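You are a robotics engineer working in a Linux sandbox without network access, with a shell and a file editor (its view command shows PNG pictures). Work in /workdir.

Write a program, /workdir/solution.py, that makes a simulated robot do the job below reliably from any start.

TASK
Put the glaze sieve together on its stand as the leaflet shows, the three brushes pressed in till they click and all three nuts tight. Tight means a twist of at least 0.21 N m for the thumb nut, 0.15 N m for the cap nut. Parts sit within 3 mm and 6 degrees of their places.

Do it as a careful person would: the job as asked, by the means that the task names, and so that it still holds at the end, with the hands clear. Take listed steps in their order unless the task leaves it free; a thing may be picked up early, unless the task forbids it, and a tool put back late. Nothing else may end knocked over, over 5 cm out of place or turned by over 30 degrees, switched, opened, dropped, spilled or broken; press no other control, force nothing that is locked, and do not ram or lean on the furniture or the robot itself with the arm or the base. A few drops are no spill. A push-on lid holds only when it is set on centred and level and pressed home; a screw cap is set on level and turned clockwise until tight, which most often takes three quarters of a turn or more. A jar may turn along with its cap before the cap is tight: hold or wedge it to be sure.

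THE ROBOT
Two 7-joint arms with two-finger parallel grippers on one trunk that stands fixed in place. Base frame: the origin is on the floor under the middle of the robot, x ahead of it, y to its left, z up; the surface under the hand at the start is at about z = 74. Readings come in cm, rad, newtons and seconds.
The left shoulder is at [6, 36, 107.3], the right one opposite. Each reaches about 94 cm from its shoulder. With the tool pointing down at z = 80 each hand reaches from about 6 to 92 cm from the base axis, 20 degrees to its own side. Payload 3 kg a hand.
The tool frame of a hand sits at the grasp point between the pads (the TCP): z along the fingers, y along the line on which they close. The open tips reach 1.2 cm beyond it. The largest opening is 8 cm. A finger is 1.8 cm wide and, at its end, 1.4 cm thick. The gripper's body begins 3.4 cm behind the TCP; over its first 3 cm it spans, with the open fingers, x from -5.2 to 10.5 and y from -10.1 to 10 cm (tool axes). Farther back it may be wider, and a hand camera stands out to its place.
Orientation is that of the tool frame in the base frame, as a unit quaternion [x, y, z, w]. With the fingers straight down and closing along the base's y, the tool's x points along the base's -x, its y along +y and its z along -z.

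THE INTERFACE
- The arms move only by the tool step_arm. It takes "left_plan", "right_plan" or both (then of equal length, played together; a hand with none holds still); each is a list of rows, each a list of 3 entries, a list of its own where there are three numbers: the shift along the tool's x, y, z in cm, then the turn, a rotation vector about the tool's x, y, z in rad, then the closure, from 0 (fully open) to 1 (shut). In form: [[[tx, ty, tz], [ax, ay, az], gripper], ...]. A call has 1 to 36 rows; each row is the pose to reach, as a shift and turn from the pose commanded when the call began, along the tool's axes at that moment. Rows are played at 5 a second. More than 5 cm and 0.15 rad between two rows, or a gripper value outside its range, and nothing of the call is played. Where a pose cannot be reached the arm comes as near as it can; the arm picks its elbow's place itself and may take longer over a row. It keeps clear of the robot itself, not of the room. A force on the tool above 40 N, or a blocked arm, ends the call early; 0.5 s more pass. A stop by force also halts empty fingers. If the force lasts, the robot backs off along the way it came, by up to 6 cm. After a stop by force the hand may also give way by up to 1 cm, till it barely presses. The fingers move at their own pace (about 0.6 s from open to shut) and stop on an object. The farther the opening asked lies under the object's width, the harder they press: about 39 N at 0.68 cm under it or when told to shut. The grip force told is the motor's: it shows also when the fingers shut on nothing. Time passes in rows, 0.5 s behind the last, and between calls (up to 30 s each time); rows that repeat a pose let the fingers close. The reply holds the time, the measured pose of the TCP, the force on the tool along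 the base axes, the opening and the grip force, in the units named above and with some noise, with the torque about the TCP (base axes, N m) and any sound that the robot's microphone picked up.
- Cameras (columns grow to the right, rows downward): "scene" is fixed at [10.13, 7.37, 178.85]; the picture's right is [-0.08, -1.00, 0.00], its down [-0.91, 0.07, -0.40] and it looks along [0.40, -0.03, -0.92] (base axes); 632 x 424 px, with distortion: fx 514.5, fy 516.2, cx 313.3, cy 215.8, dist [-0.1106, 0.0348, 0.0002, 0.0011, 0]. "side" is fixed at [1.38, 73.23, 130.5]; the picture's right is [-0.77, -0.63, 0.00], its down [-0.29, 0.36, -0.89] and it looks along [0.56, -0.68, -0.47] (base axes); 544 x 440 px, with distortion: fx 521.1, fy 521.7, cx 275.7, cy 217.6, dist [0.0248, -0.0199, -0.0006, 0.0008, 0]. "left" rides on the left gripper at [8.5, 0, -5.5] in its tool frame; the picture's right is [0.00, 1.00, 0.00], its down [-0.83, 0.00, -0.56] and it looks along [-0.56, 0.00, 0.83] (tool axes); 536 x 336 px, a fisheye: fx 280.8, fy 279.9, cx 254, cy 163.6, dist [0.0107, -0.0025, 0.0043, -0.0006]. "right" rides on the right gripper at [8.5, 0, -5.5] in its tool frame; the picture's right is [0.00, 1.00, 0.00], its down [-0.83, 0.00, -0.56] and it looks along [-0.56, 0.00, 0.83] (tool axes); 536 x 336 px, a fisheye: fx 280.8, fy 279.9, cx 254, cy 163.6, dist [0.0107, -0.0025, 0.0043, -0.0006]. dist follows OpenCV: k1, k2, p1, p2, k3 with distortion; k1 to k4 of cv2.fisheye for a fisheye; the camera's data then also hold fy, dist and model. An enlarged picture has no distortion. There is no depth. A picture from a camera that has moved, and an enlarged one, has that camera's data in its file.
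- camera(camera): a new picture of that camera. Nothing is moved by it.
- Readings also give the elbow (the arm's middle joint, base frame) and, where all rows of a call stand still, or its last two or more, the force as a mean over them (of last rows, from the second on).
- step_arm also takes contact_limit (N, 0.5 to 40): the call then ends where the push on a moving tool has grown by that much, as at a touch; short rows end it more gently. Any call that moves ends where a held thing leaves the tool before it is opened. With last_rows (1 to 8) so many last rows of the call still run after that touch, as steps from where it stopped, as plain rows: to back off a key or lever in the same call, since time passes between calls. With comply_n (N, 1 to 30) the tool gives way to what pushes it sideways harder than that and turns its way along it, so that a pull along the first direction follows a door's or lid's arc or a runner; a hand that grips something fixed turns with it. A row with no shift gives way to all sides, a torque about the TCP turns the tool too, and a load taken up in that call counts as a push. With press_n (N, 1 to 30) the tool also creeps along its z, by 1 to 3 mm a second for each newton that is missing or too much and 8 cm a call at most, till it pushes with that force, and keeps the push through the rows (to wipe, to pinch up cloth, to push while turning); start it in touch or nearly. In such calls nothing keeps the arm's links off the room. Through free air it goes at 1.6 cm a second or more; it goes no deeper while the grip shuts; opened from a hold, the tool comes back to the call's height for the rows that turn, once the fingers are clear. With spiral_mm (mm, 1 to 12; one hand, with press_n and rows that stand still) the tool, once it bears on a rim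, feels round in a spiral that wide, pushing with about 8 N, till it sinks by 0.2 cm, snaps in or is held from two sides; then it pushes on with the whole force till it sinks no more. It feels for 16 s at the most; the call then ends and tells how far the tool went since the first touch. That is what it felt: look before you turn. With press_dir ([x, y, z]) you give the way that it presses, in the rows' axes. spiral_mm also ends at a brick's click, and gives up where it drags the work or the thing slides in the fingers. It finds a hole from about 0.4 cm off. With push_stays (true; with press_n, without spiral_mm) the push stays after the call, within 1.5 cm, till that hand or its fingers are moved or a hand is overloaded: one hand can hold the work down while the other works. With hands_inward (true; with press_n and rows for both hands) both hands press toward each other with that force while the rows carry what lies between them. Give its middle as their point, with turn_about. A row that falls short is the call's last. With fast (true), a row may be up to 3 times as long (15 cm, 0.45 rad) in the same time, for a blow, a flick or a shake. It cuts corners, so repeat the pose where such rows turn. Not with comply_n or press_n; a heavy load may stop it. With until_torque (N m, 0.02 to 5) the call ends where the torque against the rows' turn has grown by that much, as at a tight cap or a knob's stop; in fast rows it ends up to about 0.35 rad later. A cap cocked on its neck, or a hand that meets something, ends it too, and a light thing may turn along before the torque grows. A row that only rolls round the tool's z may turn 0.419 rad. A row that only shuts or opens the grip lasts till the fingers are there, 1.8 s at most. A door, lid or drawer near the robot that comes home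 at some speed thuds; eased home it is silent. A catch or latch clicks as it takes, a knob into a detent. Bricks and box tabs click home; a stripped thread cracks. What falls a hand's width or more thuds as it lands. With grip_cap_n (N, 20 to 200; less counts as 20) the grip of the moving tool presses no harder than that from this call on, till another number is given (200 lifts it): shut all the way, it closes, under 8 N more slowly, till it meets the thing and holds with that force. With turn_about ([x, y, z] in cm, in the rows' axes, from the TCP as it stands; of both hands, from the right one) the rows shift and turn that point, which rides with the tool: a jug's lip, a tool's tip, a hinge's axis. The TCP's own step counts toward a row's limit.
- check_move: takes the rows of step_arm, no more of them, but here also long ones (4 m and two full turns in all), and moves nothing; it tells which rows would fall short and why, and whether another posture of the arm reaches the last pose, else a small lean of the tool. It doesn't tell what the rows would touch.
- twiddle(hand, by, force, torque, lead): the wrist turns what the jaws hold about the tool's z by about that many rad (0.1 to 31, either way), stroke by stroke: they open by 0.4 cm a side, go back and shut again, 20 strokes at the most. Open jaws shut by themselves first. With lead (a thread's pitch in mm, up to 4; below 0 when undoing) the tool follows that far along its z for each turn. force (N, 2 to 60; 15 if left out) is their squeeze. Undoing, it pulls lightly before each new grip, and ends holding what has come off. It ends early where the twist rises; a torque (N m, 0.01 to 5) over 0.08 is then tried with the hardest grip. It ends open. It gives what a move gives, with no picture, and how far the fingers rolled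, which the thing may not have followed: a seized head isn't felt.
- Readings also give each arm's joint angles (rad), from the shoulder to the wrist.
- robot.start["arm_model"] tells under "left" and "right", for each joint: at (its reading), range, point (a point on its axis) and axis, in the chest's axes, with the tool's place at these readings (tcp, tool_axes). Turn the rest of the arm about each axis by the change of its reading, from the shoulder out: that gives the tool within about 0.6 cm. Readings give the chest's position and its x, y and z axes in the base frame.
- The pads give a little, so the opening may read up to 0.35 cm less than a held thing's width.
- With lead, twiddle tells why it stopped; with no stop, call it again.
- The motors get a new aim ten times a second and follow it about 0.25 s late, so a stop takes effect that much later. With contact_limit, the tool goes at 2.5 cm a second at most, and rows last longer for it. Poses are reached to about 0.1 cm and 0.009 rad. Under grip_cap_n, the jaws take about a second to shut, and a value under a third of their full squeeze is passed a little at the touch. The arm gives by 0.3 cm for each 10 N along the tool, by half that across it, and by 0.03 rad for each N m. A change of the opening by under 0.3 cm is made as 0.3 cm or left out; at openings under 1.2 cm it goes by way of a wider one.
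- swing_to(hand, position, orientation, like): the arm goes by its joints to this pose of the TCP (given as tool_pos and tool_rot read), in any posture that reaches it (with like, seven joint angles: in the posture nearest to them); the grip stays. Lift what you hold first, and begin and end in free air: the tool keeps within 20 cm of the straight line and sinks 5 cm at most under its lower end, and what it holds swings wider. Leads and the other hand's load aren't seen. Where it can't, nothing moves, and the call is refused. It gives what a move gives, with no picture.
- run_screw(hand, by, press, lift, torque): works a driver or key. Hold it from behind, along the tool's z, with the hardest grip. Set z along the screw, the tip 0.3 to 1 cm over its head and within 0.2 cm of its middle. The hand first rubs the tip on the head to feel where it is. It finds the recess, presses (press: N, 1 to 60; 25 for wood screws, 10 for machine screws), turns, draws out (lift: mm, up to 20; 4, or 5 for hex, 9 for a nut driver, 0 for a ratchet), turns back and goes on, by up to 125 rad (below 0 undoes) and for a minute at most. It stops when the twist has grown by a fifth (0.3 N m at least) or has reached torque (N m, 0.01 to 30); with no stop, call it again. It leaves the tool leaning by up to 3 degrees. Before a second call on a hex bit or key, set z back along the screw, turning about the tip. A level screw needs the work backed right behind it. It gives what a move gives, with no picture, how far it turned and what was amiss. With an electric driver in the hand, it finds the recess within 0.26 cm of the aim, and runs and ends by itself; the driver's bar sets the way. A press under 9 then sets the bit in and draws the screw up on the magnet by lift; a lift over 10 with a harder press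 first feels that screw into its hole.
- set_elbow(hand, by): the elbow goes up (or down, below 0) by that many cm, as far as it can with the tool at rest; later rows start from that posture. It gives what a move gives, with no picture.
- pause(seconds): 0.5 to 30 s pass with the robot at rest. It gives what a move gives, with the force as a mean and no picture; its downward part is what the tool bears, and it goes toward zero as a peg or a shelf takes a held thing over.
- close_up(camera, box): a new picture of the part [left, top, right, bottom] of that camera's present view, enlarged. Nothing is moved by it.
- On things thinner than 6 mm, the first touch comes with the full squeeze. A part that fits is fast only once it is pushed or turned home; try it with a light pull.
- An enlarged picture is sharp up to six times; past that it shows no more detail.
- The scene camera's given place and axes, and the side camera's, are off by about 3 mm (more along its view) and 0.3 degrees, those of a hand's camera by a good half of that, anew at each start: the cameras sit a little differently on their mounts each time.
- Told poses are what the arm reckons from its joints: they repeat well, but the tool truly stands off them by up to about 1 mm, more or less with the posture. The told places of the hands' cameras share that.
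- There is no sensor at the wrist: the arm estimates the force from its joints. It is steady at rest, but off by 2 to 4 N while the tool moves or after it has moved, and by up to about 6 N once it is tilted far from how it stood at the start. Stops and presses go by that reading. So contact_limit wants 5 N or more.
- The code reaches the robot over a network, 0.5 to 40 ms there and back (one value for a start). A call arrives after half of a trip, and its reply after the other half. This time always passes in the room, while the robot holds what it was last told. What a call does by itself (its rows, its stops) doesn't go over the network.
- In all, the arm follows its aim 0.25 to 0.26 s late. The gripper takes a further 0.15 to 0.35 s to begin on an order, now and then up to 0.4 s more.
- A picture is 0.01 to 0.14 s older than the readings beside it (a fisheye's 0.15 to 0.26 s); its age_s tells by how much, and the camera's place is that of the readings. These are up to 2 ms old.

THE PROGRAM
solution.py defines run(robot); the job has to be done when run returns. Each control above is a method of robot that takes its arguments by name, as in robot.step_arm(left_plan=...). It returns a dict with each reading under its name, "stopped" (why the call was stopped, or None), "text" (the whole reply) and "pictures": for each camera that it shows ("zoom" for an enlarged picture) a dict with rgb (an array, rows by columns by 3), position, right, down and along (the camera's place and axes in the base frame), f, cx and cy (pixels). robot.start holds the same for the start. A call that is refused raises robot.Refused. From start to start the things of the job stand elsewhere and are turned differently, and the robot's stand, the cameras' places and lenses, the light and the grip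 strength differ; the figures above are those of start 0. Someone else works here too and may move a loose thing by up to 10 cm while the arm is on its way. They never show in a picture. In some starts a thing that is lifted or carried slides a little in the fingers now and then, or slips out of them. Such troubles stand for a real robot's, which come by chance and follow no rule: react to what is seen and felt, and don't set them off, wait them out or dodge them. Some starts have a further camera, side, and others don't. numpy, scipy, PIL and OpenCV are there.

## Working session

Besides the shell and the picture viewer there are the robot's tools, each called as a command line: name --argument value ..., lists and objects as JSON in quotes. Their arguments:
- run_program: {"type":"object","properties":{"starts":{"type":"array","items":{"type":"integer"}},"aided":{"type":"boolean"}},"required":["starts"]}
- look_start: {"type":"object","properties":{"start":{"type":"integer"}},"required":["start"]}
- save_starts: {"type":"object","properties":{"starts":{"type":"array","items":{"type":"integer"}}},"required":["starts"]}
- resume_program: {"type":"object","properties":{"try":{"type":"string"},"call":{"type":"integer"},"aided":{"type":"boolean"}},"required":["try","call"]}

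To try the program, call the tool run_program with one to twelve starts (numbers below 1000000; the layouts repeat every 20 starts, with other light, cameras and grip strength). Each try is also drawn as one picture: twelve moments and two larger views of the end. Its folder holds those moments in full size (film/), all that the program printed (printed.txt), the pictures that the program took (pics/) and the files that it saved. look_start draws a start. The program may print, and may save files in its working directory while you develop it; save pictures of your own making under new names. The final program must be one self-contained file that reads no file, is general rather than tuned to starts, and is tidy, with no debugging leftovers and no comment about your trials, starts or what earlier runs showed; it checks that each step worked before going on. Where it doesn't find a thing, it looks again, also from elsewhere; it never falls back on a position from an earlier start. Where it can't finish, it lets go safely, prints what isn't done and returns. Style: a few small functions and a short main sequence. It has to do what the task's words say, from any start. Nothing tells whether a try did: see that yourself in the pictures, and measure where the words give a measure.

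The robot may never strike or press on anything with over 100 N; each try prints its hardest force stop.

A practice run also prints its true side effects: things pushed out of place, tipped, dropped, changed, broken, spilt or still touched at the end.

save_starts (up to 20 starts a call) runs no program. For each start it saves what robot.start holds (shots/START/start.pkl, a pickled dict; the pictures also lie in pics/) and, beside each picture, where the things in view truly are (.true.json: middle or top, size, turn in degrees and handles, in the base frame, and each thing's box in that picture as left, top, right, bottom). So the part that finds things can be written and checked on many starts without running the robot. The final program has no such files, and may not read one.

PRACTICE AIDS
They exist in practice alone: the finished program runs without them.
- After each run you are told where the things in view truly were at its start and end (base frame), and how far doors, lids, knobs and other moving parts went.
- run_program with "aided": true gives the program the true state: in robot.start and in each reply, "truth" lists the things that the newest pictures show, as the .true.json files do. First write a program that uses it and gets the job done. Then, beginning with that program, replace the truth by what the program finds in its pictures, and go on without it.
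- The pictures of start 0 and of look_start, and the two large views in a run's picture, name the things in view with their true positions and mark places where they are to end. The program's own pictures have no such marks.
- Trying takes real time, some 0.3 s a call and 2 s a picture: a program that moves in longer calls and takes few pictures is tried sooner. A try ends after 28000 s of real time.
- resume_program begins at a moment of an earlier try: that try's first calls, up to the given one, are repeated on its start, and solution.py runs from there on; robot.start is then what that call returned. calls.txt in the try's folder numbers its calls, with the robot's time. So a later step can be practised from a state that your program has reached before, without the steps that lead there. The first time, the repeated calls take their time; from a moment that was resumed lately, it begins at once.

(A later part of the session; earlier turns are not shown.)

```bash
cd /workdir && cat src/b_vision.py
```

```text
# ---------------------------------------------------------------- seeing

CELL = 0.2
SURE = 0.55
HUES = {"red": (358, 10, 0.2), "orange": (20, 10, 0.25), "yellow": (44, 14, 0.2), "green": (183, 25, 0.06),
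        "blue": (220, 15, 0.2)}


class Picture:
    """A camera picture that can be read at points of the room."""

    def __init__(self, data, correction=pose(), tint=1):
        self.data, self.eye = data, moved(correction, data["position"])
        self.axes = np.array([data["right"], data["down"], data["along"]]) @ correction[:3, :3].T
        self.rgb = np.float32(data["rgb"] / tint)
        self.size = np.array(self.rgb.shape[1::-1])

    def project(self, points):
        data, seen = self.data, (points - self.eye) @ self.axes.T
        flat = seen[..., :2] / np.maximum(seen[..., 2:], 0.05)
        if "dist" in data:
            r, k = norm(flat, axis=-1, keepdims=True) + 1e-9, data["dist"]
            t = np.arctan(r) if data.get("model") == "fisheye" else np.minimum(r, 1.5)
            flat = flat / r * t * (1 + k[0] * t ** 2 + k[1] * t ** 4)
        return flat * (data["f"], data.get("fy", data["f"])) + (data["cx"], data["cy"])

    def grain(self, point):
        """The size of a pixel at that point."""
        return max((point - self.eye) @ self.axes[2], 1) / self.data["f"]

    def colours(self, grid, blur):
        smooth = cv2.GaussianBlur(self.rgb, (0, 0), blur)
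        return cv2.remap(smooth, np.float32(self.project(grid)), None, cv2.INTER_LINEAR, borderMode=cv2.BORDER_REPLICATE)

    def box(self, point, radius):
        """The part of the picture that shows a ball round that point."""
        middle, half = self.project(point), radius / norm(point - self.eye) * self.data["f"]
        corners = np.clip([middle - half, middle + half], 0, self.size)
        if np.ptp(corners, axis=0).min() < 10:
            raise Trouble("it is out of sight")
        return corners.ravel().tolist()

    def frames(self, points):
        return (abs(self.project(points) - self.size / 2) < self.size / 2 - 3).all(axis=-1)

    def unhidden(self, points, things, depth=20):
        steps = np.r_[0.1, np.arange(0.25, depth, max(0.3, depth / 70))]
        steps = np.minimum(steps, norm(self.eye - points, axis=1, keepdims=True) - 2)
        rays = points[:, None] + steps[..., None] * unit(self.eye - points)[:, None]
        return distance_to(things, rays, 0.1).min(axis=1, initial=1) > -0.02


def colour_cast(data):
    """How a camera tints the grey table."""
    picture, spots = Picture(data), np.array(list(product(range(36, 80, 2), range(-46, 47, 2), [TABLE])))
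    grey = np.median(picture.colours(spots[None, picture.frames(spots)], 1)[0], axis=0)
    return grey / grey.mean()


def likeness(rgb, colour):
    """How much each pixel is of that colour, from 0 to 1."""
    hue, saturation, value = cv2.split(cv2.cvtColor(rgb, cv2.COLOR_RGB2HSV))
    if colour in HUES:
        middle, width, least = HUES[colour]
        return np.exp(-(wrap(hue - middle) / width) ** 4) * np.clip(saturation / least - 1, 0, 1)
    around = cv2.morphologyEx(value, cv2.MORPH_CLOSE if colour == "black" else cv2.MORPH_OPEN, np.ones((25, 25)))
    return np.clip(abs(np.log((value + 1) / (around + 1))) * 6 - 0.6, 0, 1) * (saturation * value < 0.25 * value + 5)


def edge_field(rgb):
    """Edges as complex numbers: twice the angle of their normal, with a length of up to 1."""
    light = np.log(rgb + 25)
    light -= 0.8 * cv2.GaussianBlur(light, (0, 0), 2)
    slope = (cv2.Sobel(light, -1, 1, 0) + 1j * cv2.Sobel(light, -1, 0, 1)) / 8
    return (slope ** 2).sum(axis=2) / ((abs(slope) ** 2).sum(axis=2) + 0.05 ** 2)


def match_map(picture, shape, turns, centre, half):
    """For the places round a centre: how well the shape matches there, and in which of its turns."""
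    level = centre[2] + moved(turns[0], shape.middle)[2]
    depth = picture.eye[2] - level

    def flattened(points):
        on_level = picture.eye + (points - picture.eye) * depth / (picture.eye[2] - points[:, 2:])
        return (on_level - centre)[:, :2] / CELL

    def cues(frame):
        def shown(points):
            return picture.unhidden(moved(frame, points), [(shape, frame)], 2 * shape.radius)
        points, directions = shape.edges(0.25 * shape.radius ** 0.6, moved(inv(frame), picture.eye))
        keep = shown(points)
        at, ahead = (flattened(moved(frame, p[keep])) for p in (points, points + directions / 100))
        yield "edge", at, -(unit(ahead - at) @ (1, -1j)) ** 2 / len(at)
        if shape.colour:
            points = shape.surface(0.6 * shape.radius ** 0.5, shape.colour)
            at = flattened(moved(frame, points[shown(points)]))
            yield "colour", at, np.full(len(at), 1 / max(len(at), 1))

    templates = [list(cues(pose(centre) @ turn)) for turn in turns]
    margin = int(max(abs(at).max(initial=0) for template in templates for _, at, _ in template)) + 2
    span = np.arange(-half - margin, half + margin + 1) * CELL
    grid = np.dstack([*np.meshgrid(span + centre[0], span + centre[1]), np.full((len(span),) * 2, level)])
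    rgb = picture.colours(grid, np.clip(0.6 * CELL / picture.grain(centre), 0.4, 8))
    maps = {"edge": edge_field(rgb), "colour": likeness(rgb, shape.colour)}

    def response(cue, at, weights):
        column, row = np.rint(at).astype(int).T + margin
        windows = np.lib.stride_tricks.sliding_window_view(maps[cue], (2 * half + 1,) * 2)
        found = np.tensordot(weights.astype(maps[cue].dtype), windows[row, column], 1).real
        return found if cue == "edge" else np.interp(found, (0, 0.6), (0.7 if shape.colour == "white" else 0.1, 1))

    scores = np.array([np.prod([response(*cue) for cue in template], axis=0) for template in templates])
    return scores.max(axis=0), scores.argmax(axis=0)


def scan(picture, shape, turns, centre, reach):
    """The likeliest poses of a shape that stands within reach of a centre, the best first."""
    tiles = int(np.ceil(reach / (norm(picture.eye - centre) * min(0.2, 0.5 / shape.middle[2]))))
    half, found = int(reach / tiles / CELL) + 1, []
    for x, y in product(np.arange(1 - tiles, tiles, 2) * reach / tiles, repeat=2):
        tile = centre + np.array((x, y, 0))
        if tiles == 1 or picture.frames(tile + half * CELL * np.array(list(product((-1, 0, 1), (-1, 0, 1), [0])))).any():
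            score, turn = match_map(picture, shape, turns, tile, half)
            for row, column in np.argwhere((score > 0.08) & (score == cv2.dilate(score, np.ones((7, 7))))):
                place = tile + CELL * np.array((column - half, row - half, 0))
                found.append((score[row, column], pose(place) @ turns[turn[row, column]]))
    return sorted(found, key=first, reverse=True)


def candidates(picture, shape, turns, centre, reach, others):
    """The results of a scan that are neither inside other things nor mostly hidden by them."""
    for match, frame in scan(picture, shape, turns, centre, reach):
        if distance_to(others, moved(frame, shape.middle)) > 0.85:
            if picture.unhidden(moved(frame, shape.surface(shape.radius / 2)), others, 35).mean() > 0.35:
                yield match, frame


def edge_marks(picture, shape, frame, others, reach):
    """The shape's visible edge points, the direction across each, and the picture's edges along that."""
    grain = max(picture.grain(moved(frame, shape.middle)), 0.012)
    points, along = shape.edges(0.1 * shape.radius ** 0.5, moved(inv(frame), picture.eye))
    points, along = moved(frame, points), along @ frame[:3, :3].T
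    across = np.cross(along, unit(points - picture.eye))
    keep = picture.frames(points) & (norm(across, axis=1) > 0.3)
    keep[keep] = picture.unhidden(points[keep], [(shape, frame), *others])
    if keep.sum() < 12:
        raise Trouble("it is out of sight")
    points, along, across = points[keep], along[keep], unit(across[keep])
    offsets = np.arange(-reach - 4 * grain, reach + 4 * grain, grain / 2)
    grid = points[:, None] + offsets[:, None] * across[:, None]
    light = np.log(25 + sum(picture.colours(grid + k * grain * along[:, None], 0.8) for k in (-2, 0, 2)) / 3)
    slope = norm(np.gradient(light, axis=1), axis=2)
    peaks = slope * (slope == cv2.dilate(slope, np.ones((1, 7))))
    best = np.argsort(-peaks, axis=1)[:, :6]
    strength = np.take_along_axis(peaks, best, axis=1) ** 2
    return points, across, offsets[best], strength / (strength + 0.015 ** 2), max(1.3 * grain, 0.03)


def fit(picture, shape, frame, spread, others=(), pivot=None):
    """Lays the shape's edges on the picture's. Gives the pose and the share of the edges that were found.

    The spread tells how far off the pose may be: along and about the pivot's x, y and z.
    """
    pivot = pose(frame[:3, 3]) if pivot is None else pivot
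    sigma = np.r_[spread[:3], np.radians(spread[3:])]
    reach = 2 * (sigma[:3].max() + sigma[3:].max() * shape.radius) + 0.1

    def changed(change):
        step = pose(change[:3] * sigma[:3])
        step[:3, :3] = Rotation.from_rotvec(change[3:] * sigma[3:]).as_matrix()
        return pivot @ step @ inv(pivot) @ frame

    change, trials = np.zeros(6), np.r_[np.zeros((1, 6)), np.random.default_rng(0).normal(size=(40, 6))]
    for scale in (1, 0.2):
        points, across, offsets, strength, blur = edge_marks(picture, shape, changed(change), others, reach * scale + 0.05)
        lever = np.c_[across @ pivot[:3, :3], np.cross(points - pivot[:3, 3], across) @ pivot[:3, :3]] * sigma
        offsets = offsets + (lever @ change)[:, None]
        guesses, trust = change + trials * scale, 40 / blur ** 2 / len(points)
        for width in np.r_[np.geomspace(max(reach * scale / 5, blur), blur, 7), blur, blur]:
            miss = offsets - (guesses @ lever.T)[..., None]
            match = strength * np.exp(-0.5 * (miss / width) ** 2)
            miss, match = np.take_along_axis(miss, match.argmax(axis=2)[..., None], 2), match.max(axis=2)
            weighted = trust * match[:, None] * lever.T
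            guesses = guesses + np.linalg.solve(weighted @ lever + np.eye(6), weighted @ miss - guesses[..., None])[..., 0]
        winner = np.argmax(match.mean(axis=1) - (guesses ** 2).sum(axis=1) / 120)
        change = guesses[winner]
    return changed(change), match[winner].mean()


def best_fit(picture, shape, frames, spread, others=()):
    return max((fit(picture, shape, frame, spread, others) for frame in frames), key=itemgetter(1))


def fit_leaning(picture, shape, frame, others):
    """Fits a part that has come to rest with one side on another thing."""
    for _ in range(3):
        frame, share = fit(picture, shape, frame, (0.3, 0.3, 0, 12, 12, 5), others)
        ray = picture.eye - frame[:3, 3]
        frame = pose(ray / ray[2] * (TABLE - moved(frame, shape.surface())[:, 2].min())) @ frame
    return frame, share


def readings_of(picture, kind, rest, centre, reach, others):
    """The ways to read a picture as a part that rests so: how sure each is, and its pose."""
    on_side = rest[0] % 180
    spread = (0.15, 0.15, 0, 0, 0, 15 / kind.shape.radius if kind.period or on_side else 0)
    for turns in np.array_split(kind.turns(*rest), 6 if on_side else 1):
        for match, frame in islice(candidates(picture, kind.shape, turns, centre, reach, others), 1 if on_side else 2):
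            with suppress(Trouble):
                if match > 0.18 or not on_side:
                    frame, share = fit(picture, kind.shape, frame, spread, others)
                    yield max((match + 2 * share) / 3, share - 0.07) - 0.03 * any(rest), frame


def recognise(picture, kind, guess, reach, others, fallen=True):
    """How surely a part of this kind lies within reach of a guessed pose, from 0 to 1, and its pose."""
    def merit(reading):
        """A nut on its head shows all the edges of an upright one, and a few faint ones more."""
        sure, frame = reading
        return sure + (tilt_of(frame) > 135) * (0.15 if tilt_of(guess) > 135 else 0.07)

    centre, best = on_table(moved(guess, kind.shape.middle)), (0, guess)
    for rest in ((0, 0), *kind.toppled * fallen):
        if best[0] < 0.72 or rest[0] == 180:
            best = max([best, *readings_of(picture, kind, rest, centre, reach, others)], key=merit)
    if fallen and kind.shape.radius > 4 and 0.3 < best[0] < SURE:
        for start in (guess, best[1]):
            with suppress(Trouble):
                frame, share = fit_leaning(picture, kind.shape, start, others)
                if tilt_of(frame) > 5 and share > 0.62:
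                    return SURE + 0.01, frame
    return best
```

```bash
cd /workdir && cat src/a_geo.py; cat lg; cat build.sh
```

```text
"""Assembles the glaze sieve on its stand, in the order of the leaflet.

Lengths are in cm and angles in degrees; a pose is a 4x4 matrix. Every thing is described by one
solid model, which serves to find it in pictures, to tell what hides what, and to keep the hands clear.
"""
from collections import Counter
from contextlib import suppress
from dataclasses import dataclass, replace
from functools import lru_cache, partial
from itertools import combinations, islice, permutations, product
from operator import attrgetter, itemgetter

import cv2
import numpy as np
from numpy.linalg import inv, norm
from scipy.spatial import ConvexHull
from scipy.spatial.transform import Rotation

TABLE = 74.0
first, by_cost = itemgetter(0), attrgetter("cost")


class Trouble(Exception):
    """A step did not work."""


# ---------------------------------------------------------------- poses

def pose(at=(0, 0, 0), yaw=0.0, tilt=0.0, spin=0.0):
    """A frame at a point, turned about z, then about its own y, then about its own z."""
    frame = np.eye(4)
    frame[:3, :3] = Rotation.from_euler("ZYZ", [yaw, tilt, spin], degrees=True).as_matrix()
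    frame[:3, 3] = at
    return frame


def moved(frame, points):
    return np.asarray(points, float) @ frame[:3, :3].T + frame[:3, 3]


def raised(frame, height):
    return pose((0, 0, height)) @ frame


def on_table(point):
    return np.array([point[0], point[1], TABLE])


def gap(a, b):
    return norm(a[:3, 3] - b[:3, 3])


def unit(v):
    return v / (norm(v, axis=-1, keepdims=True) + 1e-12)


def heading(yaw):
    return np.array([np.cos(np.radians(yaw)), np.sin(np.radians(yaw)), 0.0])


def bearing(v):
    return np.degrees(np.arctan2(v[1], v[0]))


def yaw_of(frame):
    return bearing(frame[:3, 1]) - 90


def tilt_of(frame):
    return np.degrees(np.arccos(np.clip(frame[2, 2], -1, 1)))


def wrap(angle, period=360):
    return (angle + period / 2) % period - period / 2


# ---------------------------------------------------------------- solids

class Round:
    """An upright cylinder or cone (r may be a pair: below, above). A cut is open above, and below at the foot."""

    def __init__(self, z0, z1, r, colour=None, at=(0, 0), cut=False):
        self.z, self.r = np.array([z0, z1], float), np.broadcast_to(r, 2).astype(float)
        self.at, self.colour, self.cut = np.array([*at, 0.0]), colour, cut
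        self.bottom, self.top = (z0 or -3, z1 + 3) if cut else (z0, z1)

    def distance(self, p):
        radius = np.interp(p[..., 2], self.z, self.r)
        side = np.hypot(p[..., 0] - self.at[0], p[..., 1] - self.at[1]) - radius
        ends = np.maximum(self.bottom - p[..., 2], p[..., 2] - self.top)
        return np.where((side > 0) & (ends > 0), np.hypot(side, ends), np.maximum(side, ends))

    def ring(self, z, r, step):
        a = np.linspace(0, 2 * np.pi, int(2 * np.pi * r / step) + 4, endpoint=False)
        out = np.c_[np.cos(a), np.sin(a), 0 * a]
        return self.at + r * out + (0, 0, z), np.cross((0, 0, 1), out)

    def edges(self, step, eye):
        """Points and directions of the two rims and of the two outlines seen from the eye."""
        lines = [self.ring(z, r, step) for z, r in zip(self.z, self.r)]
        away = eye - self.at - (0, 0, self.z[0])
        reach = self.r[0] + np.diff(self.r)[0] / np.diff(self.z)[0] * away[2]
        if abs(reach) < norm(away[:2]) and not self.cut:
            half = np.degrees(np.arccos(reach / norm(away[:2])))
            for out in (heading(bearing(away) - half), heading(bearing(away) + half)):
                lines.append(line(*(self.at + r * out + (0, 0, z) for z, r in zip(self.z, self.r)), step))
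        return lines

    def surface(self, step):
        outline = [(0, self.z[0]), *zip(self.r, self.z), (0, self.z[1])]
        rings = [p for a, b in zip(outline, outline[1:])
                 for p in np.linspace(a, b, int(norm(np.subtract(a, b)) / step) + 2)]
        return np.vstack([self.ring(z, r, step)[0] for r, z in rings])


class Hull:
    """The convex solid round some corners. A cut goes right through along z."""

    def __init__(self, corners, colour=None, cut=False):
        self.hull, self.colour, self.cut = ConvexHull(corners), colour, cut
        planes = np.unique(self.hull.equations.round(6), axis=0)
        self.planes = planes[planes[:, 2] == 0] if cut else planes

    def distance(self, p):
        return (p @ self.planes[:, :3].T + self.planes[:, 3]).max(axis=-1)

    def edges(self, step, eye):
        hull = self.hull
        return [line(*hull.points[np.delete(face, k)], step)
                for i, face in enumerate(hull.simplices) for k, j in enumerate(hull.neighbors[i])
                if i < j and hull.equations[i, :3] @ hull.equations[j, :3] < 0.6]

    def surface(self, step):
        points = []
        for corners in self.hull.points[self.hull.simplices]:
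            n = int(norm(corners - np.roll(corners, 1, axis=0), axis=1).max() / step) + 1
            points.append(np.array([(i, j, n - i - j) for i in range(n + 1) for j in range(n + 1 - i)]) @ corners / n)
        return np.vstack(points)


def line(a, b, step):
    n = int(norm(b - a) / step) + 1
    return a + np.outer((np.arange(n) + 0.5) / n, b - a), np.tile(unit(b - a), (n, 1))


def box(x, y, z, colour=None, cut=False):
    return Hull(list(product(x, y, z)), colour, cut)


def both(a):
    return -a, a


class Shape:
    """Solids that are added or cut away in their order."""

    def __init__(self, *solids):
        self.solids = solids
        self.colour = next((solid.colour for solid in solids if solid.colour), None)
        self.low, self.high = self.surface().min(axis=0), self.surface().max(axis=0)
        self.middle = (self.low + self.high) / 2
        self.radius = norm(self.surface() - self.middle, axis=1).max()

    def __contains__(self, piece):
        return set(piece.solids) <= set(self.solids)

    def distance(self, p):
        d = np.full(p.shape[:-1], 99.0)
        for solid in self.solids:
            d = np.maximum(d, -solid.distance(p)) if solid.cut else np.minimum(d, solid.distance(p))
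        return d

    def edges(self, step, eye):
        lines = [edge for solid in self.solids for edge in solid.edges(step, eye)]
        points, directions = (np.vstack(column) for column in zip(*lines))
        keep = thinned(points, step / 4)
        keep = keep[abs(self.distance(points[keep])) < 0.02]
        return points[keep], directions[keep]

    @lru_cache(maxsize=None)
    def surface(self, step=0.5, colour=None):
        points = np.vstack([s.surface(step) for s in self.solids if colour in (None, s.colour)])
        points = points[abs(self.distance(points)) < 0.02]
        return points[thinned(points, step / 2)]


def thinned(points, step):
    return np.unique(np.round(points / step), axis=0, return_index=True)[1]


# ---------------------------------------------------------------- the things

POST = 9.7
RING_OUT = 3.3
KNOB = 5.2
RINGS = [RING_OUT * heading(a)[:2] for a in (0, 120, 240)]

STAND = Shape(
    Round(5.6, 7, 7.6, "green"), box(both(2), both(11.1), (5.6, 7), "green"),
    Round(6.4, 7, 6.2, cut=True), Round(0, 6.4, 5.3, cut=True), Round(0, 4.6, (3.2, 6.25)),
    *(solid for side in both(1) for solid in (
        box(both(5.5), (8.6 * side, 12 * side), (0, 0.6), "green"),
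        box(both(2), (8.9 * side, 11.1 * side), (0.6, 5.6), "green"),
        Round(7, 13, 0.8, at=(0, POST * side)), Round(13, 15.45, 0.4, at=(0, POST * side)),
        Round(15.45, 15.6, (0.4, 0.3), at=(0, POST * side)))))
SCREEN = Shape(
    Round(0, 1.3, 6.1), Round(1.3, 1.4, (6.1, 6.0)), Round(0.4, 1.4, 5.3, "yellow", cut=True),
    Round(0.4, 1.8, 1.1), Round(1.8, 3.4, 0.6), Round(3.4, 3.6, (0.6, 0.45)))
SQUARE = Shape(
    box(both(0.49), both(0.49), (7.5, 8.35)),
    Hull([(x, y, z) for half, z in ((0.49, 8.35), (0.34, 8.6)) for x, y in product(both(half), repeat=2)]),
    Round(8.6, 9.58, 0.29), Round(9.58, 9.7, (0.29, 0.2)))
ROTOR = Shape(
    *(Round(0, 0.7, 1.68, "orange", at) for at in RINGS), *(Round(0, 0.7, 1.17, at=at, cut=True) for at in RINGS),
    Round(0, 2.45, 1.2, "orange"), Round(2.45, 2.75, (1.2, 0.85), "orange"), Round(2.75, 7.5, 0.7), *SQUARE.solids)
BRUSH = Shape(
    Round(0, 1.05, (1.0, 1.05)), Round(1.05, 1.95, 1.1), Round(1.95, 3.2, 1.4, "blue"),
    Round(3.2, 3.35, (1.4, 1.25), "blue"))
HOPPER = Shape(
    Round(0, 1.4, 6.6, "white"), Round(1.4, 6, (6.6, 7.8), "white"),
    Round(0, 1.4, 6.2, "white", cut=True), Round(1.4, 6, (6.2, 7.4), "white", cut=True))
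BRIDGE = Shape(
    box(both(11.2), both(1.7), (0, 1.2), "white"), Round(0, 1.2, 1.13, cut=True),
    *(Round(0, 1.2, 0.5, at=(x, 0), cut=True) for x in both(POST)))
BUSH = Shape(
    Round(0, 0.17, (0.92, 1.07), "yellow"), Round(0.17, 1.2, 1.07, "yellow"), Round(1.2, 2.2, 1.5, "yellow"),
    Round(0, 2.2, 0.76, cut=True))
NUT = Shape(Round(0, 0.42, 0.8, "black"), Round(0.42, 1.5, 1.48, "black"), Round(0, 1.5, 0.4, cut=True))
CRANK = Shape(
    Hull([(x, side * y, z) for x, y in ((-1.15, 0.8), (-0.7, 1.15), (5.7, 0.9), (6.25, 0.5))
          for side in both(1) for z in (0, 1.2)], "red"),
    box(both(0.54), both(0.54), (0, 1.2), cut=True), Round(1.2, 4.1, 0.85, at=(KNOB, 0)),
    Round(4.1, 4.6, (0.85, 0.6), at=(KNOB, 0)))
CAP = Shape(Round(0, 0.42, 0.8, "yellow"), Round(0, 0.42, 0.32, cut=True), Round(0.42, 1.7, 1.27, "yellow"))

# What rises over the stand once a part is on.
OUTLINES = {"rotor": Shape(Round(8, 18, 0.8)), "hopper": Shape(Round(7, 13, 7.8)),
            "bridge": Shape(box(both(1.7), both(11.2), (13, 15.8))), "crank": Shape(Round(15.7, 20.3, 6.2))}


def panel(across, up):
    """The wedge under a rectangle of the leaflet's sloping face."""
    face = moved(pose(tilt=-55), list(product(up, across, [0])))
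    return Hull(np.r_[face, face * (1, 1, 0)])


LEAFLET = Shape(panel(both(21), (0, 29.7)), panel(both(10.25), (0.7, 26.3)), panel((0, 20.5), (0.7, 26.3)),
                panel(both(20.5), (9.2, 17.8)))


def pads(width):
    return Shape(*(box(both(0.9), (side * width / 2, side * (width / 2 + 0.94)), (-0.47, 1.01)) for side in both(1)))


@lru_cache(maxsize=None)
def gripper(width):
    """A hand with this opening, in its tool frame."""
    def finger(side):
        def section(z, half, inner, outer):
            return [(x, side * (width / 2 + y), z) for x in both(half) for y in (inner, outer)]
        return (Hull(section(1.15, 0.9, 0, 1.45) + section(-0.8, 0.9, 0, 1.45)),
                Hull(section(-0.8, 0.9, 0.7, 1.45) + section(-2.5, 1.05, 1.7, 2.6)),
                Hull(section(-2.5, 1.05, 1.0, 2.6) + section(-3.4, 1.05, 1.0, 2.6)))

    def profile(outline, half):
        return Hull([(x, y, z) for x, z in outline for y in both(half)])

    return Shape(
        *finger(-1), *finger(1),
        profile([(side * x, z) for x, z in ((2.05, -3.4), (2.6, -8), (3.15, -9.3), (3.15, -11.3)) for side in both(1)], 10.2),
        Round(-26, -11.2, 4.6), box(both(3.3), (0, 9.2), (-15, -11.3)), box((-5.2, -2.8), both(1.25), (-8.2, -4.6)),
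        profile([(9.3, -4.8), (10.9, -7), (8.9, -8.4), (7.2, -6.3)], 1.3),
        profile([(2.6, -8.9), (2.9, -9.9), (8.2, -7.9), (7.8, -6.8)], 0.5))


HAND_CAMERA = (8.5, 0, -5.5)
WRIST = Shape(Round(-5.8, 9, 5.4), Round(9, 13.3, (5.4, 4.4)), box((0, 20), both(5.4), (-5.8, 12)))


def distance_to(things, points, most=2.0):
    """How far each point lies from the nearest of the things, given as (shape, pose)."""
    flat = points.reshape(-1, 3)
    nearest = np.full(len(flat), most)
    for shape, frame in things:
        local = moved(inv(frame), flat)
        near = (abs(local - shape.middle) < shape.high - shape.middle + most).all(axis=1)
        if near.any():
            nearest[near] = np.minimum(nearest[near], shape.distance(local[near]))
    return nearest.reshape(points.shape[:-1])


@dataclass(eq=False)
class Grip:
    """A pose of the hand in a part's frame. Only a fitting grip serves to set the part in."""
    hand: np.ndarray
    width: float
    cost: float
    fitting: bool

    @property
    def opening(self):
        return max(self.width + 1.2, 2.2)


LEANS = (-35, -27, -20, -10, 0, 10, 20, 27, 35, 45, 55)


def grips(width, tips, leans=LEANS, x=0.0, yaws=(0,), cost=0.0, fitting=True):
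    """Grips that lean about the line of closing, with the finger tips this high over the part's foot."""
    return [Grip(pose((x, 0, tips + heading(abs(lean)) @ (1.15, 0.9, 0)), yaw, 180 + lean),
                 width, cost + abs(lean) / 15, fitting) for lean in leans for yaw in yaws]


def sideways(plain):
    """The same grips with the hand tipped toward one finger, for tight places."""
    return [Grip(grip.hand @ pose(yaw=90, tilt=roll, spin=-90), grip.width, grip.cost + 4, False)
            for grip in plain for roll in both(8)]


def by_waist(width, height, x=0.0, yaws=(0,)):
    """Grips for a toppled part that close across its axis."""
    return [Grip(pose((x, 0, height), yaw, tilt) @ pose((0, 0, -0.3)), width, 2, False)
            for yaw in yaws for tilt in range(-125, 126, 10)]


def by_ends(length, x=0.0, yaws=(0,)):
    """Grips for a toppled part that close along its axis."""
    return [Grip(pose((x, 0, length / 2), yaw, 90, spin) @ pose((0, 0, -0.3)), length, 5, False)
            for yaw in yaws for spin in both(90)]


def small_grips(width, tips, waist, length):
    plain = grips(width, tips) + by_ends(length)
    return plain + sideways(plain) + by_waist(width, waist)


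@dataclass(eq=False)
class Kind:
    name: str
    shape: Shape
    period: int     # it looks the same when turned by so much; 0 if it is round
    seat: float     # the height of its foot over the table once it is set in
    rise: float     # how far above that it begins to go in
    grips: list
    toppled: tuple  # the other ways in which it can lie, as (tilt, spin)
    slack: float = 0.22  # how much higher it may stand when it is let go
    slide: float = 1.6   # how far it can slide down in the fingers and still be held

    def alike(self, frame):
        return [frame @ pose(yaw=spin) for spin in range(0, 360, self.period or 10)]

    def lying(self, yaw, tilt=0, spin=0):
        """Its pose when it rests on z = 0 with its middle over the origin."""
        turn = pose(yaw=yaw, tilt=tilt, spin=spin)
        x, y, _ = moved(turn, self.shape.middle)
        return pose((-x, -y, -moved(turn, self.shape.surface())[:, 2].min())) @ turn

    def turns(self, tilt=0, spin=0):
        period = 360 if tilt % 180 else self.period
        return [self.lying(yaw, tilt, spin) for yaw in np.arange(0, period or 1, 35 / self.shape.radius)]


ROUND = range(0, 360, 10)
ON_SIDE_OR_HEAD = ((90, 0), (180, 0))
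KINDS = {kind.name: kind for kind in (
    Kind("screen", SCREEN, 0, 6.4, 0.6, grips(1.15, 2.05, (-20, -10, 0, 10, 20, 30)), ()),
    Kind("rotor", ROTOR, 120, 8.2, 1.8,
         grips(1.35, 5.7, LEANS[:-2], yaws=ROUND[:12]) + by_waist(1.35, 5.4, yaws=[60]), ((108.6, 60),), slide=4),
    Kind("brush", BRUSH, 0, 6.95, 1.95, small_grips(2.7, 2.2, 2.6, 3.3), ((78, 0), *ON_SIDE_OR_HEAD), slack=0.55),
    Kind("hopper", HOPPER, 0, 7.0, 0.8, grips(0.4, 4.5, (-45, 45, 55), 7.5, both(90)), ()),
    Kind("bridge", BRIDGE, 180, 13.0, 2.6, grips(3.4, 0.2, [35], 1) + grips(3.4, 0.2, [-24], -1.6, cost=2), ()),
    Kind("bush", BUSH, 0, 13.0, 4.9, small_grips(2.95, 1.35, 1.7, 2.2), ((68, 0), *ON_SIDE_OR_HEAD), slack=0.95),
    Kind("thumb nut", NUT, 0, 15.0, 0.6, small_grips(2.9, 0.3, 0.9, 1.45), ON_SIDE_OR_HEAD),
    Kind("crank", CRANK, 360, 15.7, 2.2,
         grips(2.15, 0.2, (-20, -10, 0, 10), 0.6) + grips(1.7, 2.5, x=KNOB, yaws=ROUND, fitting=False)
         + by_waist(1.7, 3.2, KNOB, both(90)) + by_ends(1.2, 1.8, ROUND), ((90, 90), (90, -90))),
    Kind("cap nut", CAP, 0, 17.4, 0.5, small_grips(2.5, 0.4, 1.0, 1.8), ON_SIDE_OR_HEAD))}
#!/bin/sh
# lg RUN START [pattern-from] [n]: brief log
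f=runs/$1_start$2/log.txt
awk -v p="$3" 'p==""||$0~p{on=1} on' $f | grep -v ' r3 \|fit_leaning\|readings_of' | sed "s/the force on the tool changed by as much as was asked.*/CONTACT/; s/stopped in //; s/contact_limit/cl/; s/array//g; s/  */ /g; s/ hand would fall short//" | cut -c1-${W:-170} | head -${4:-60}
#!/bin/sh
# ./build.sh dev -> with logging hooks (log.txt, pNNN.jpg, fits.pkl in the run folder); ./build.sh -> final
cd /workdir; cat src/a_geo.py src/b_vision.py src/c_arm.py src/d_job.py > solution.py
[ "$1" = dev ] && cat hooks.py $2 >> solution.py
python3 -m py_compile solution.py
```

```bash
cd /workdir && grep -n "85\.\|85 N\|force" runs/060_start1107/log.txt | head -20; cat runs/060_start1107/printed.txt | head -30; cat hooks.py
```

```text
62: 293  145   step_arm 105 right {} [41.93, -19.38, 77.67] F [-0.8, 0.1, 0.0] w 2.85 ['stopped in row 23 (right hand): the force on the tool passed its limit at 85 N (the readings are from after the stop); the commanded pose is now the m']
105: 447  243   step_arm 167 right {'contact_limit': 7} [36.11, -11.4, 75.59] F [-0.5, 0.5, -1.2] w 2.85 ['stopped in row 9 (right hand): the force on the tool passed its limit at 40 N (the readings are from after the stop); the commanded pose is now the me']
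146: 567  363 in_reach plan_to_seat 150 brush 2.7 left [  42.    2.   78. -120.    0.   20.] [  47.   12.   85. -181.    0.   20.]
163: 613  416   step_arm 271 left {'contact_limit': 22} [47.79, 12.39, 85.48] F [0.9, 1.4, 1.7] w 0.0 ['heard: snap', "stopped in row 12 (left hand): the force on the tool changed by as much as was asked; the commanded pose now lies on the row's line, as far along as t"]
183: 685  490   step_arm 314 right {'contact_limit': 22} [52.36, 9.7, 85.5] F [-1.1, 0.1, 2.1] w 0.0 ['heard: snap', "stopped in row 14 (right hand): the force on the tool changed by as much as was asked; the commanded pose now lies on the row's line, as far along as "]
214: 751  555   step_arm 369 right {'contact_limit': 22} [52.18, 14.98, 85.53] F [-0.8, 0.0, 1.0] w 0.0 ['heard: snap', "stopped in row 13 (right hand): the force on the tool changed by as much as was asked; the commanded pose now lies on the row's line, as far along as "]
267: 928  733   step_arm 486 right {'contact_limit': 26} [50.65, 12.34, 90.45] F [-0.6, -0.3, 1.4] w 2.11 ["stopped in row 19 (right hand): the force on the tool changed by as much as was asked; the commanded pose now lies on the row's line, as far along as "]
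280: 972  783   step_arm 516 left {'contact_limit': 10} [50.6, 22.33, 91.28] F [0.9, -0.2, -0.9] w 2.81 ["stopped in row 8 (left hand): the force on the tool changed by as much as was asked; the commanded pose now lies on the row's line, as far along as th"]
287: 983  791   step_arm 525 left {'contact_limit': 10} [50.62, 22.35, 91.26] F [0.0, 1.3, 1.1] w 2.81 ["stopped in row 7 (left hand): the force on the tool changed by as much as was asked; the commanded pose now lies on the row's line, as far along as th"]
Mishap: the right hand was held up on its way.
The sieve is together.
real 1982 s


# ======== development hooks (not part of the final program)
import time as _t, pickle as _p, os as _os, traceback as _tb
np.set_printoptions(precision=2,suppress=True,linewidth=200)
_log=open('log.txt','w'); _T0=_t.time(); _N=[0]; _G={'depth':0}
def L(*a): print('%4d %4d'%(_t.time()-_T0,_G.get('sim',0)),*a,file=_log,flush=True)
def _f(F): return '%s y%.1f t%.1f'%(F[:3,3],wrap(yaw_of(F)),tilt_of(F))
_NAMES={id(v):k for k,v in list(globals().items()) if isinstance(v,Shape)}
_TN={'mesh screen':'SCREEN','brush rotor':'ROTOR','sieve hopper':'HOPPER','sieve bridge':'BRIDGE','brass bush':'BUSH','sieve crank':'CRANK','sieve brush':'BRUSH','thumb nut':'NUT','cap nut':'CAP'}
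_fit=fit
def fit(picture,shape,frame,spread,others=(),pivot=None):
    G,s=_fit(picture,shape,frame,spread,others,pivot); n=_NAMES.get(id(shape),'pads'); who=[s.name for s in _tb.extract_stack()[:-1] if s.name not in('<genexpr>','best_fit')][-1]
    if not hasattr(picture,'n'):
        _N[0]+=1; picture.n=_N[0]; cv2.imwrite('p%03d.jpg'%picture.n,np.uint8(picture.rgb.clip(0,255))[...,::-1],[1,93])
    with open('fits.pkl','ab') as f: _p.dump(dict(n=picture.n,data={k:v for k,v in picture.data.items() if k!='rgb'},eye=picture.eye,axes=picture.axes,shape=n,frame=frame,spread=spread,pivot=pivot,out=G,share=s,who=who,truth=_G.get('truth'),
        others=[(_NAMES.get(id(a)) or float(2*a.solids[3].hull.points[:,1].min()),b) for a,b in others]),f)
    if who not in('fit_leaning','readings_of','read_rotor','<listcomp>'):
        m=moved(G,shape.middle); tr=[t for t in _G.get('truth') or [] if _TN.get(t['name'])==n]; tr=min(tr,key=lambda t:norm(t['centre']-m)) if tr else None
        L('   fit',who,'p%03d'%picture.n,n,'%.2f'%s,_f(G),'d',G[:3,3]-frame[:3,3],'ERR %s y%d t%d'%(m-tr['centre'],tr['yaw'],tr['tilt']) if tr else '')
    return G,s
def _wrap(name,show):
    f=globals()[name]
    def g(*a,**k):
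        try: r=f(*a,**k)
        except Trouble as e: L(name,'TROUBLE',e); raise
        L(name,show(r,*a)); return r
    globals()[name]=g
_wrap('recognise',lambda r,p,kind,c,reach,*a:'p%03d %s r%d %.2f %s'%(getattr(p,'n',0),kind.name,reach,r[0],_f(r[1]) if r[1] is not None else c[:3,3]))
_wrap('in_reach',lambda r,b,pl:'%s %d %s'%(_tb.extract_stack()[-3].name,len(pl),r and '%s %.1f %s %s %s'%(r.part.kind.name,r.cost,r.arm.side,r.arm.coordinates(r.pick).round(),r.arm.coordinates(r.place).round())))
for _n in ('set_in','leave_seated','look_at','pick_up','stand_down','press_brush','crank_direction','slide','turn_to_helper','tighten','get_ready','free_hands'): _wrap(_n,lambda r,*a:'ok %.2f'%r if isinstance(r,float) else 'ok')
_wrap('aim',lambda r,b,arm,*a:'goal %s held %s'%(arm.coordinates(r),arm.held[:3,3]))
_wrap('press_bush',lambda r,b:[a.frame[2,3]-4 for a in b.arms])
_wrap('read_rotor',lambda r,b,*a:_f(b.part('rotor').frame))
_attempt=attempt
def attempt(bench,step):
    L('=== MOUNT',next(n for n,s in STEPS if s is step),'call',_G['calls']); _G['bench']=bench; return _attempt(bench,step)
class _Robot:
    def __init__(s,r): s.r=r; s.start=r.start; s.Refused=r.Refused; _G['calls']=0
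    def __getattr__(s,name):
        def f(**k):
            _G['calls']+=1
            try: r=getattr(s.r,name)(**k)
            except s.r.Refused as e: L('REFUSED',name,e); raise
            _G['sim']=r.get('time_s',_G.get('sim',0))
            if name in('camera','close_up'): _G['truth']=r.get('truth')
            h=k.get('hand') or ('left' if 'left_plan' in k else 'right')
            if name=='step_arm':
                with open('joints.pkl','ab') as jf: _p.dump((h,r[h+'_tool_pos'],r[h+'_tool_rot'],r[h+'_joint angles'],r[h+'_elbow']),jf)
            extra=[l.replace("out of reach, approached as far as the arm can","out of reach").replace("(1 is at the shoulder)","")[:150] for l in r['text'].split('\n') if not l.startswith(('left_','right_','chest','time_s','stops so far','left joints','right joints','hardest press'))]
            if name=='swing_to': L('SWING',h,r[h+'_tool_pos'])
            elif name=='set_elbow': L('  elbow',h,r[h+'_tool_pos'],np.array(r[h+'_joint angles'][:3]))
            elif name=='check_move':
                if 'short' in r['text']: L('  check',r['text'][:150])
            elif name in('step_arm','twiddle','pause') and (extra or k.get('press_n') or k.get('contact_limit',12)!=12):
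                L(' ',name,_G['calls'],h,{a:b for a,b in k.items() if a in('contact_limit','press_n','by')},r[h+'_tool_pos'],'F',r[h+'_ft_force'],'w',r[h+'_width'],extra)
            return r
        return f
_run=run
def run(robot):
    _run(_Robot(robot)); print('real %d s'%(_t.time()-_T0))
```

```bash
cd /workdir && sed -n 20,115p runs/060_start1107/log.txt | grep -v ' r3 ' | cut -c1-190; ls runs/060_start1107 | grep -v '^p[0-9]' ; sed -n 1,40p runs/060_start1107/log.txt | grep ' r3 ' | cut -c1-120; sed -n 62,100p runs/060_start1107/log.txt | grep ' r3 ' | cut -c1-120
```

```text
 192   41 get_ready ok
 192   41 === MOUNT screen call 64
 213   41 in_reach plan_to_open_spot 14 cap nut 2.2 left [ 65.  23.  76. -20.   0.   0.] [  35.    6.   76. -120.    0.    0.]
 223   80 recognise p044 cap nut r2 0.75 [64.81 22.74 74.  ] y0.0 t0.0
 223   80 look_at ok 0.33
 226   85 pick_up ok
 242   96   step_arm 80 left {'contact_limit': 7} [34.6, 6.47, 75.51] F [-1.3, 3.2, 2.3] w 2.48 []
 247  100 recognise p045 cap nut r2 0.73 [34.42  6.41 74.  ] y0.0 t0.0
 247  100 look_at ok 0.13
 247  100 stand_down ok
 260  114   elbow left [34.9, 54.87, 110.22] [ 2.17  0.71 -2.8 ]
 260  114 in_reach plan_to_open_spot 150 thumb nut 3.6 right [ 60.   5.  76. -10.   0.  10.] [ 42. -20.  76.  60.   0.  10.]
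 262  117   elbow right [35.02, -55.01, 110.05] [-0.36 -0.67 -0.19]
 278  131 recognise p046 thumb nut r2 0.65 [60.37  5.23 74.  ] y0.0 t0.0
 278  131 look_at ok 0.04
 282  138 pick_up ok
 293  145   step_arm 105 right {} [41.93, -19.38, 77.67] F [-0.8, 0.1, 0.0] w 2.85 ['stopped in row 23 (right hand): the force on the tool passed its limit at 85 N (the readings are from aft
 293  145 stand_down TROUBLE the right hand was held up on its way
 312  161   step_arm 110 right {'contact_limit': 7} [60.36, 5.23, 75.61] F [-1.5, -0.4, 3.2] w 2.85 []
 318  165 recognise p047 thumb nut r2 0.65 [60.35  5.25 74.  ] y0.0 t0.0
 318  165 look_at ok 0.04
 318  165 stand_down ok
 324  177 free_hands ok
 416  177 in_reach plan_to_open_spot 150 thumb nut 4.6 right [ 60.   5.  76. -10.   0.  10.] [ 36. -11.  76.  80.   0.  10.]
 427  228 recognise p080 thumb nut r2 0.64 [60.32  5.26 74.  ] y0.0 t0.0
 427  228 look_at ok 0.05
 431  233 pick_up ok
 447  243   step_arm 167 right {'contact_limit': 7} [36.11, -11.4, 75.59] F [-0.5, 0.5, -1.2] w 2.85 ['stopped in row 9 (right hand): the force on the tool passed its limit at 40 N (the read
 451  247 recognise p081 thumb nut r2 0.68 [ 36.14 -11.36  74.  ] y0.0 t0.0
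 451  247 look_at ok 0.05
 451  247 stand_down ok
 457  256 in_reach plan_to_seat 150 screen 1.4 left [ 39.  38.  77. -40.   0.   0.] [ 51.  12.  84. -61.   0.   0.]
 458  259   elbow left [34.92, 54.85, 110.21] [ 2.16  0.71 -2.79]
 464  267 recognise p082 screen r2 0.79 [38.58 37.72 74.  ] y0.0 t0.0
 464  267 look_at ok 0.22
 467  271 pick_up ok
 470  274   elbow left [38.53, 37.74, 80.13] [ 2.22 -0.14 -2.44]
 477  280   elbow left [50.76, 12.43, 93.14] [ 1.68  0.23 -1.19]
calls.txt
film
film.png
fits.pkl
joints.pkl
log.txt
pics
printed.txt
solution.py
  64   41 recognise p010 screen r3 0.80 [38.76 37.83 74.  ] y0.0 t0.0
 105   41 recognise p011 rotor r3 0.71 [ 42.71 -10.79  74.  ] y84.6 t0.0
 108   41 recognise p012 rotor r3 0.67 [ 42.72 -10.8   74.  ] y84.6 t0.0
 111   41 recognise p013 rotor r3 0.35 [ 43.4  -10.93  74.  ] y83.3 t0.0
 114   41 recognise p014 rotor r3 0.70 [ 42.72 -10.79  74.  ] y84.6 t0.0
 116   41 recognise p015 brush r3 0.81 [ 30.24 -25.06  74.  ] y0.0 t0.0
 117   41 recognise p016 brush r3 0.80 [ 68.7  -11.96  74.  ] y0.0 t0.0
 118   41 recognise p017 brush r3 0.84 [42.    2.35 74.  ] y0.0 t0.0
 119   41 recognise p018 brush r3 0.83 [42.    2.36 74.  ] y0.0 t0.0
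 119   41 recognise p019 brush r3 0.42 [64.34 22.28 74.  ] y0.0 t0.0
 122   41 recognise p020 hopper r3 0.78 [56.93 35.39 74.  ] y0.0 t0.0
 123   41 recognise p021 hopper r3 0.42 [38.99 38.18 74.  ] y0.0 t0.0
 125   41 recognise p022 hopper r3 0.19 [ 6.23 34.86 74.  ] y0.0 t0.0
 126   41 recognise p023 hopper r3 0.22 [  5.32 -33.05  74.  ] y0.0 t0.0
 146   41 recognise p024 bridge r3 0.82 [ 53.36 -14.24  74.  ] y83.7 t0.0
 148   41 recognise p025 bridge r3 0.55 [ 53.48 -13.13  74.  ] y83.7 t0.0
 151   41 recognise p026 bridge r3 0.54 [ 53.24 -15.27  74.  ] y83.7 t0.0
 153   41 recognise p027 bridge r3 0.37 [-4.16 30.71 74.  ] y168.6 t0.0
 154   41 recognise p028 bush r3 0.81 [ 38.83 -25.62  74.  ] y0.0 t0.0
 156   41 recognise p029 bush r3 0.45 [64.63 22.57 74.  ] y0.0 t0.0
 157   41 recognise p030 bush r3 0.51 [38.46 38.02 74.  ] y0.0 t0.0
 158   41 recognise p031 bush r3 0.48 [38.29 37.86 74.  ] y0.0 t0.0
 160   41 recognise p032 thumb nut r3 0.73 [61.33 -2.03 74.  ] y0.0 t0.0
 160   41 recognise p033 thumb nut r3 0.70 [60.34  5.2  74.  ] y0.0 t0.0
 162   41 recognise p034 thumb nut r3 0.45 [42.32 -7.18 74.  ] y0.0 t0.0
 163   41 recognise p035 thumb nut r3 0.48 [ 39.06 -12.04  74.  ] y0.0 t0.0
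 164   41 recognise p036 thumb nut r3 0.30 [ 53.96 -14.19  74.  ] y0.0 t0.0
 183   41 recognise p037 crank r3 0.74 [ 70.98 -19.03  74.  ] y-177.5 t0.0
 185   41 recognise p038 crank r3 0.70 [ 71.   -19.05  74.  ] y-177.5 t0.0
 327  177 recognise p048 screen r3 0.79 [38.76 37.83 74.  ] y0.0 t0.0
 345  177 recognise p049 rotor r3 0.67 [ 42.82 -22.14  74.  ] y92.7 t0.0
 350  177 recognise p050 rotor r3 0.46 [ 43.08 -22.45  74.  ] y86.0 t0.0
 354  177 recognise p051 rotor r3 0.65 [ 42.81 -22.14  74.  ] y93.1 t0.0
 358  177 recognise p052 rotor r3 0.68 [ 42.82 -22.15  74.  ] y92.8 t0.0
 360  177 recognise p053 brush r3 0.81 [ 30.25 -25.06  74.  ] y0.0 t0.0
 360  177 recognise p054 brush r3 0.83 [42.    2.35 74.  ] y0.0 t0.0
 361  177 recognise p055 brush r3 0.79 [ 68.7  -11.96  74.  ] y0.0 t0.0
 362  177 recognise p056 brush r3 0.42 [33.99  6.31 74.  ] y0.0 t0.0
 363  177 recognise p057 hopper r3 0.78 [56.94 35.39 74.  ] y0.0 t0.0
 365  177 recognise p058 hopper r3 0.40 [39.   38.18 74.  ] y0.0 t0.0
 366  177 recognise p059 hopper r3 0.19 [ 5.64 33.58 74.  ] y0.0 t0.0
 367  177 recognise p060 hopper r3 0.21 [  5.94 -34.42  74.  ] y0.0 t0.0
 372  177 recognise p061 bridge r3 0.83 [ 53.37 -14.24  74.  ] y83.7 t0.0
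 374  177 recognise p062 bridge r3 0.53 [ 53.51 -12.96  74.  ] y83.7 t0.0
 376  177 recognise p063 bridge r3 0.54 [ 53.25 -15.25  74.  ] y83.7 t0.0
 377  177 recognise p064 bridge r3 0.33 [37.58 64.23 74.  ] y26.3 t0.0
 379  177 recognise p065 bush r3 0.79 [ 38.39 -26.07  74.  ] y0.0 t0.0
 381  177 recognise p066 bush r3 0.35 [34.19  6.1  76.2 ] y0.0 t180.0
 383  177 recognise p067 bush r3 0.47 [38.83 37.94 76.2 ] y0.0 t180.0
 384  177 recognise p068 bush r3 0.50 [33.01 39.88 75.5 ] y-21.0 t90.0
 386  177 recognise p069 thumb nut r3 0.72 [60.32  5.21 74.  ] y0.0 t0.0
 387  177 recognise p070 thumb nut r3 0.74 [61.33 -2.03 74.  ] y0.0 t0.0
 388  177 recognise p071 thumb nut r3 0.69 [ 38.51 -26.28  74.  ] y0.0 t0.0
 389  177 recognise p072 thumb nut r3 0.41 [ 45.71 -23.15  75.5 ] y0.0 t180.0
 391  177 recognise p073 thumb nut r3 0.45 [ 42.28 -18.47  75.5 ] y0.0 t180.0
 400  177 recognise p074 crank r3 0.74 [ 70.98 -19.03  74.  ] y-177.5 t0.0
 402  177 recognise p075 crank r3 0.69 [ 71.01 -19.04  74.  ] y-177.5 t0.0
 403  177 recognise p076 cap nut r3 0.76 [34.26  6.36 74.  ] y0.0 t0.0
 404  177 recognise p077 cap nut r3 0.43 [ 38.51 -26.1   75.7 ] y0.0 t180.0
 405  177 recognise p078 cap nut r3 0.64 [38.92 37.75 74.  ] y0.0 t0.0
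 407  177 recognise p079 cap nut r3 0.58 [38.61 37.6  74.  ] y0.0 t0.0
```

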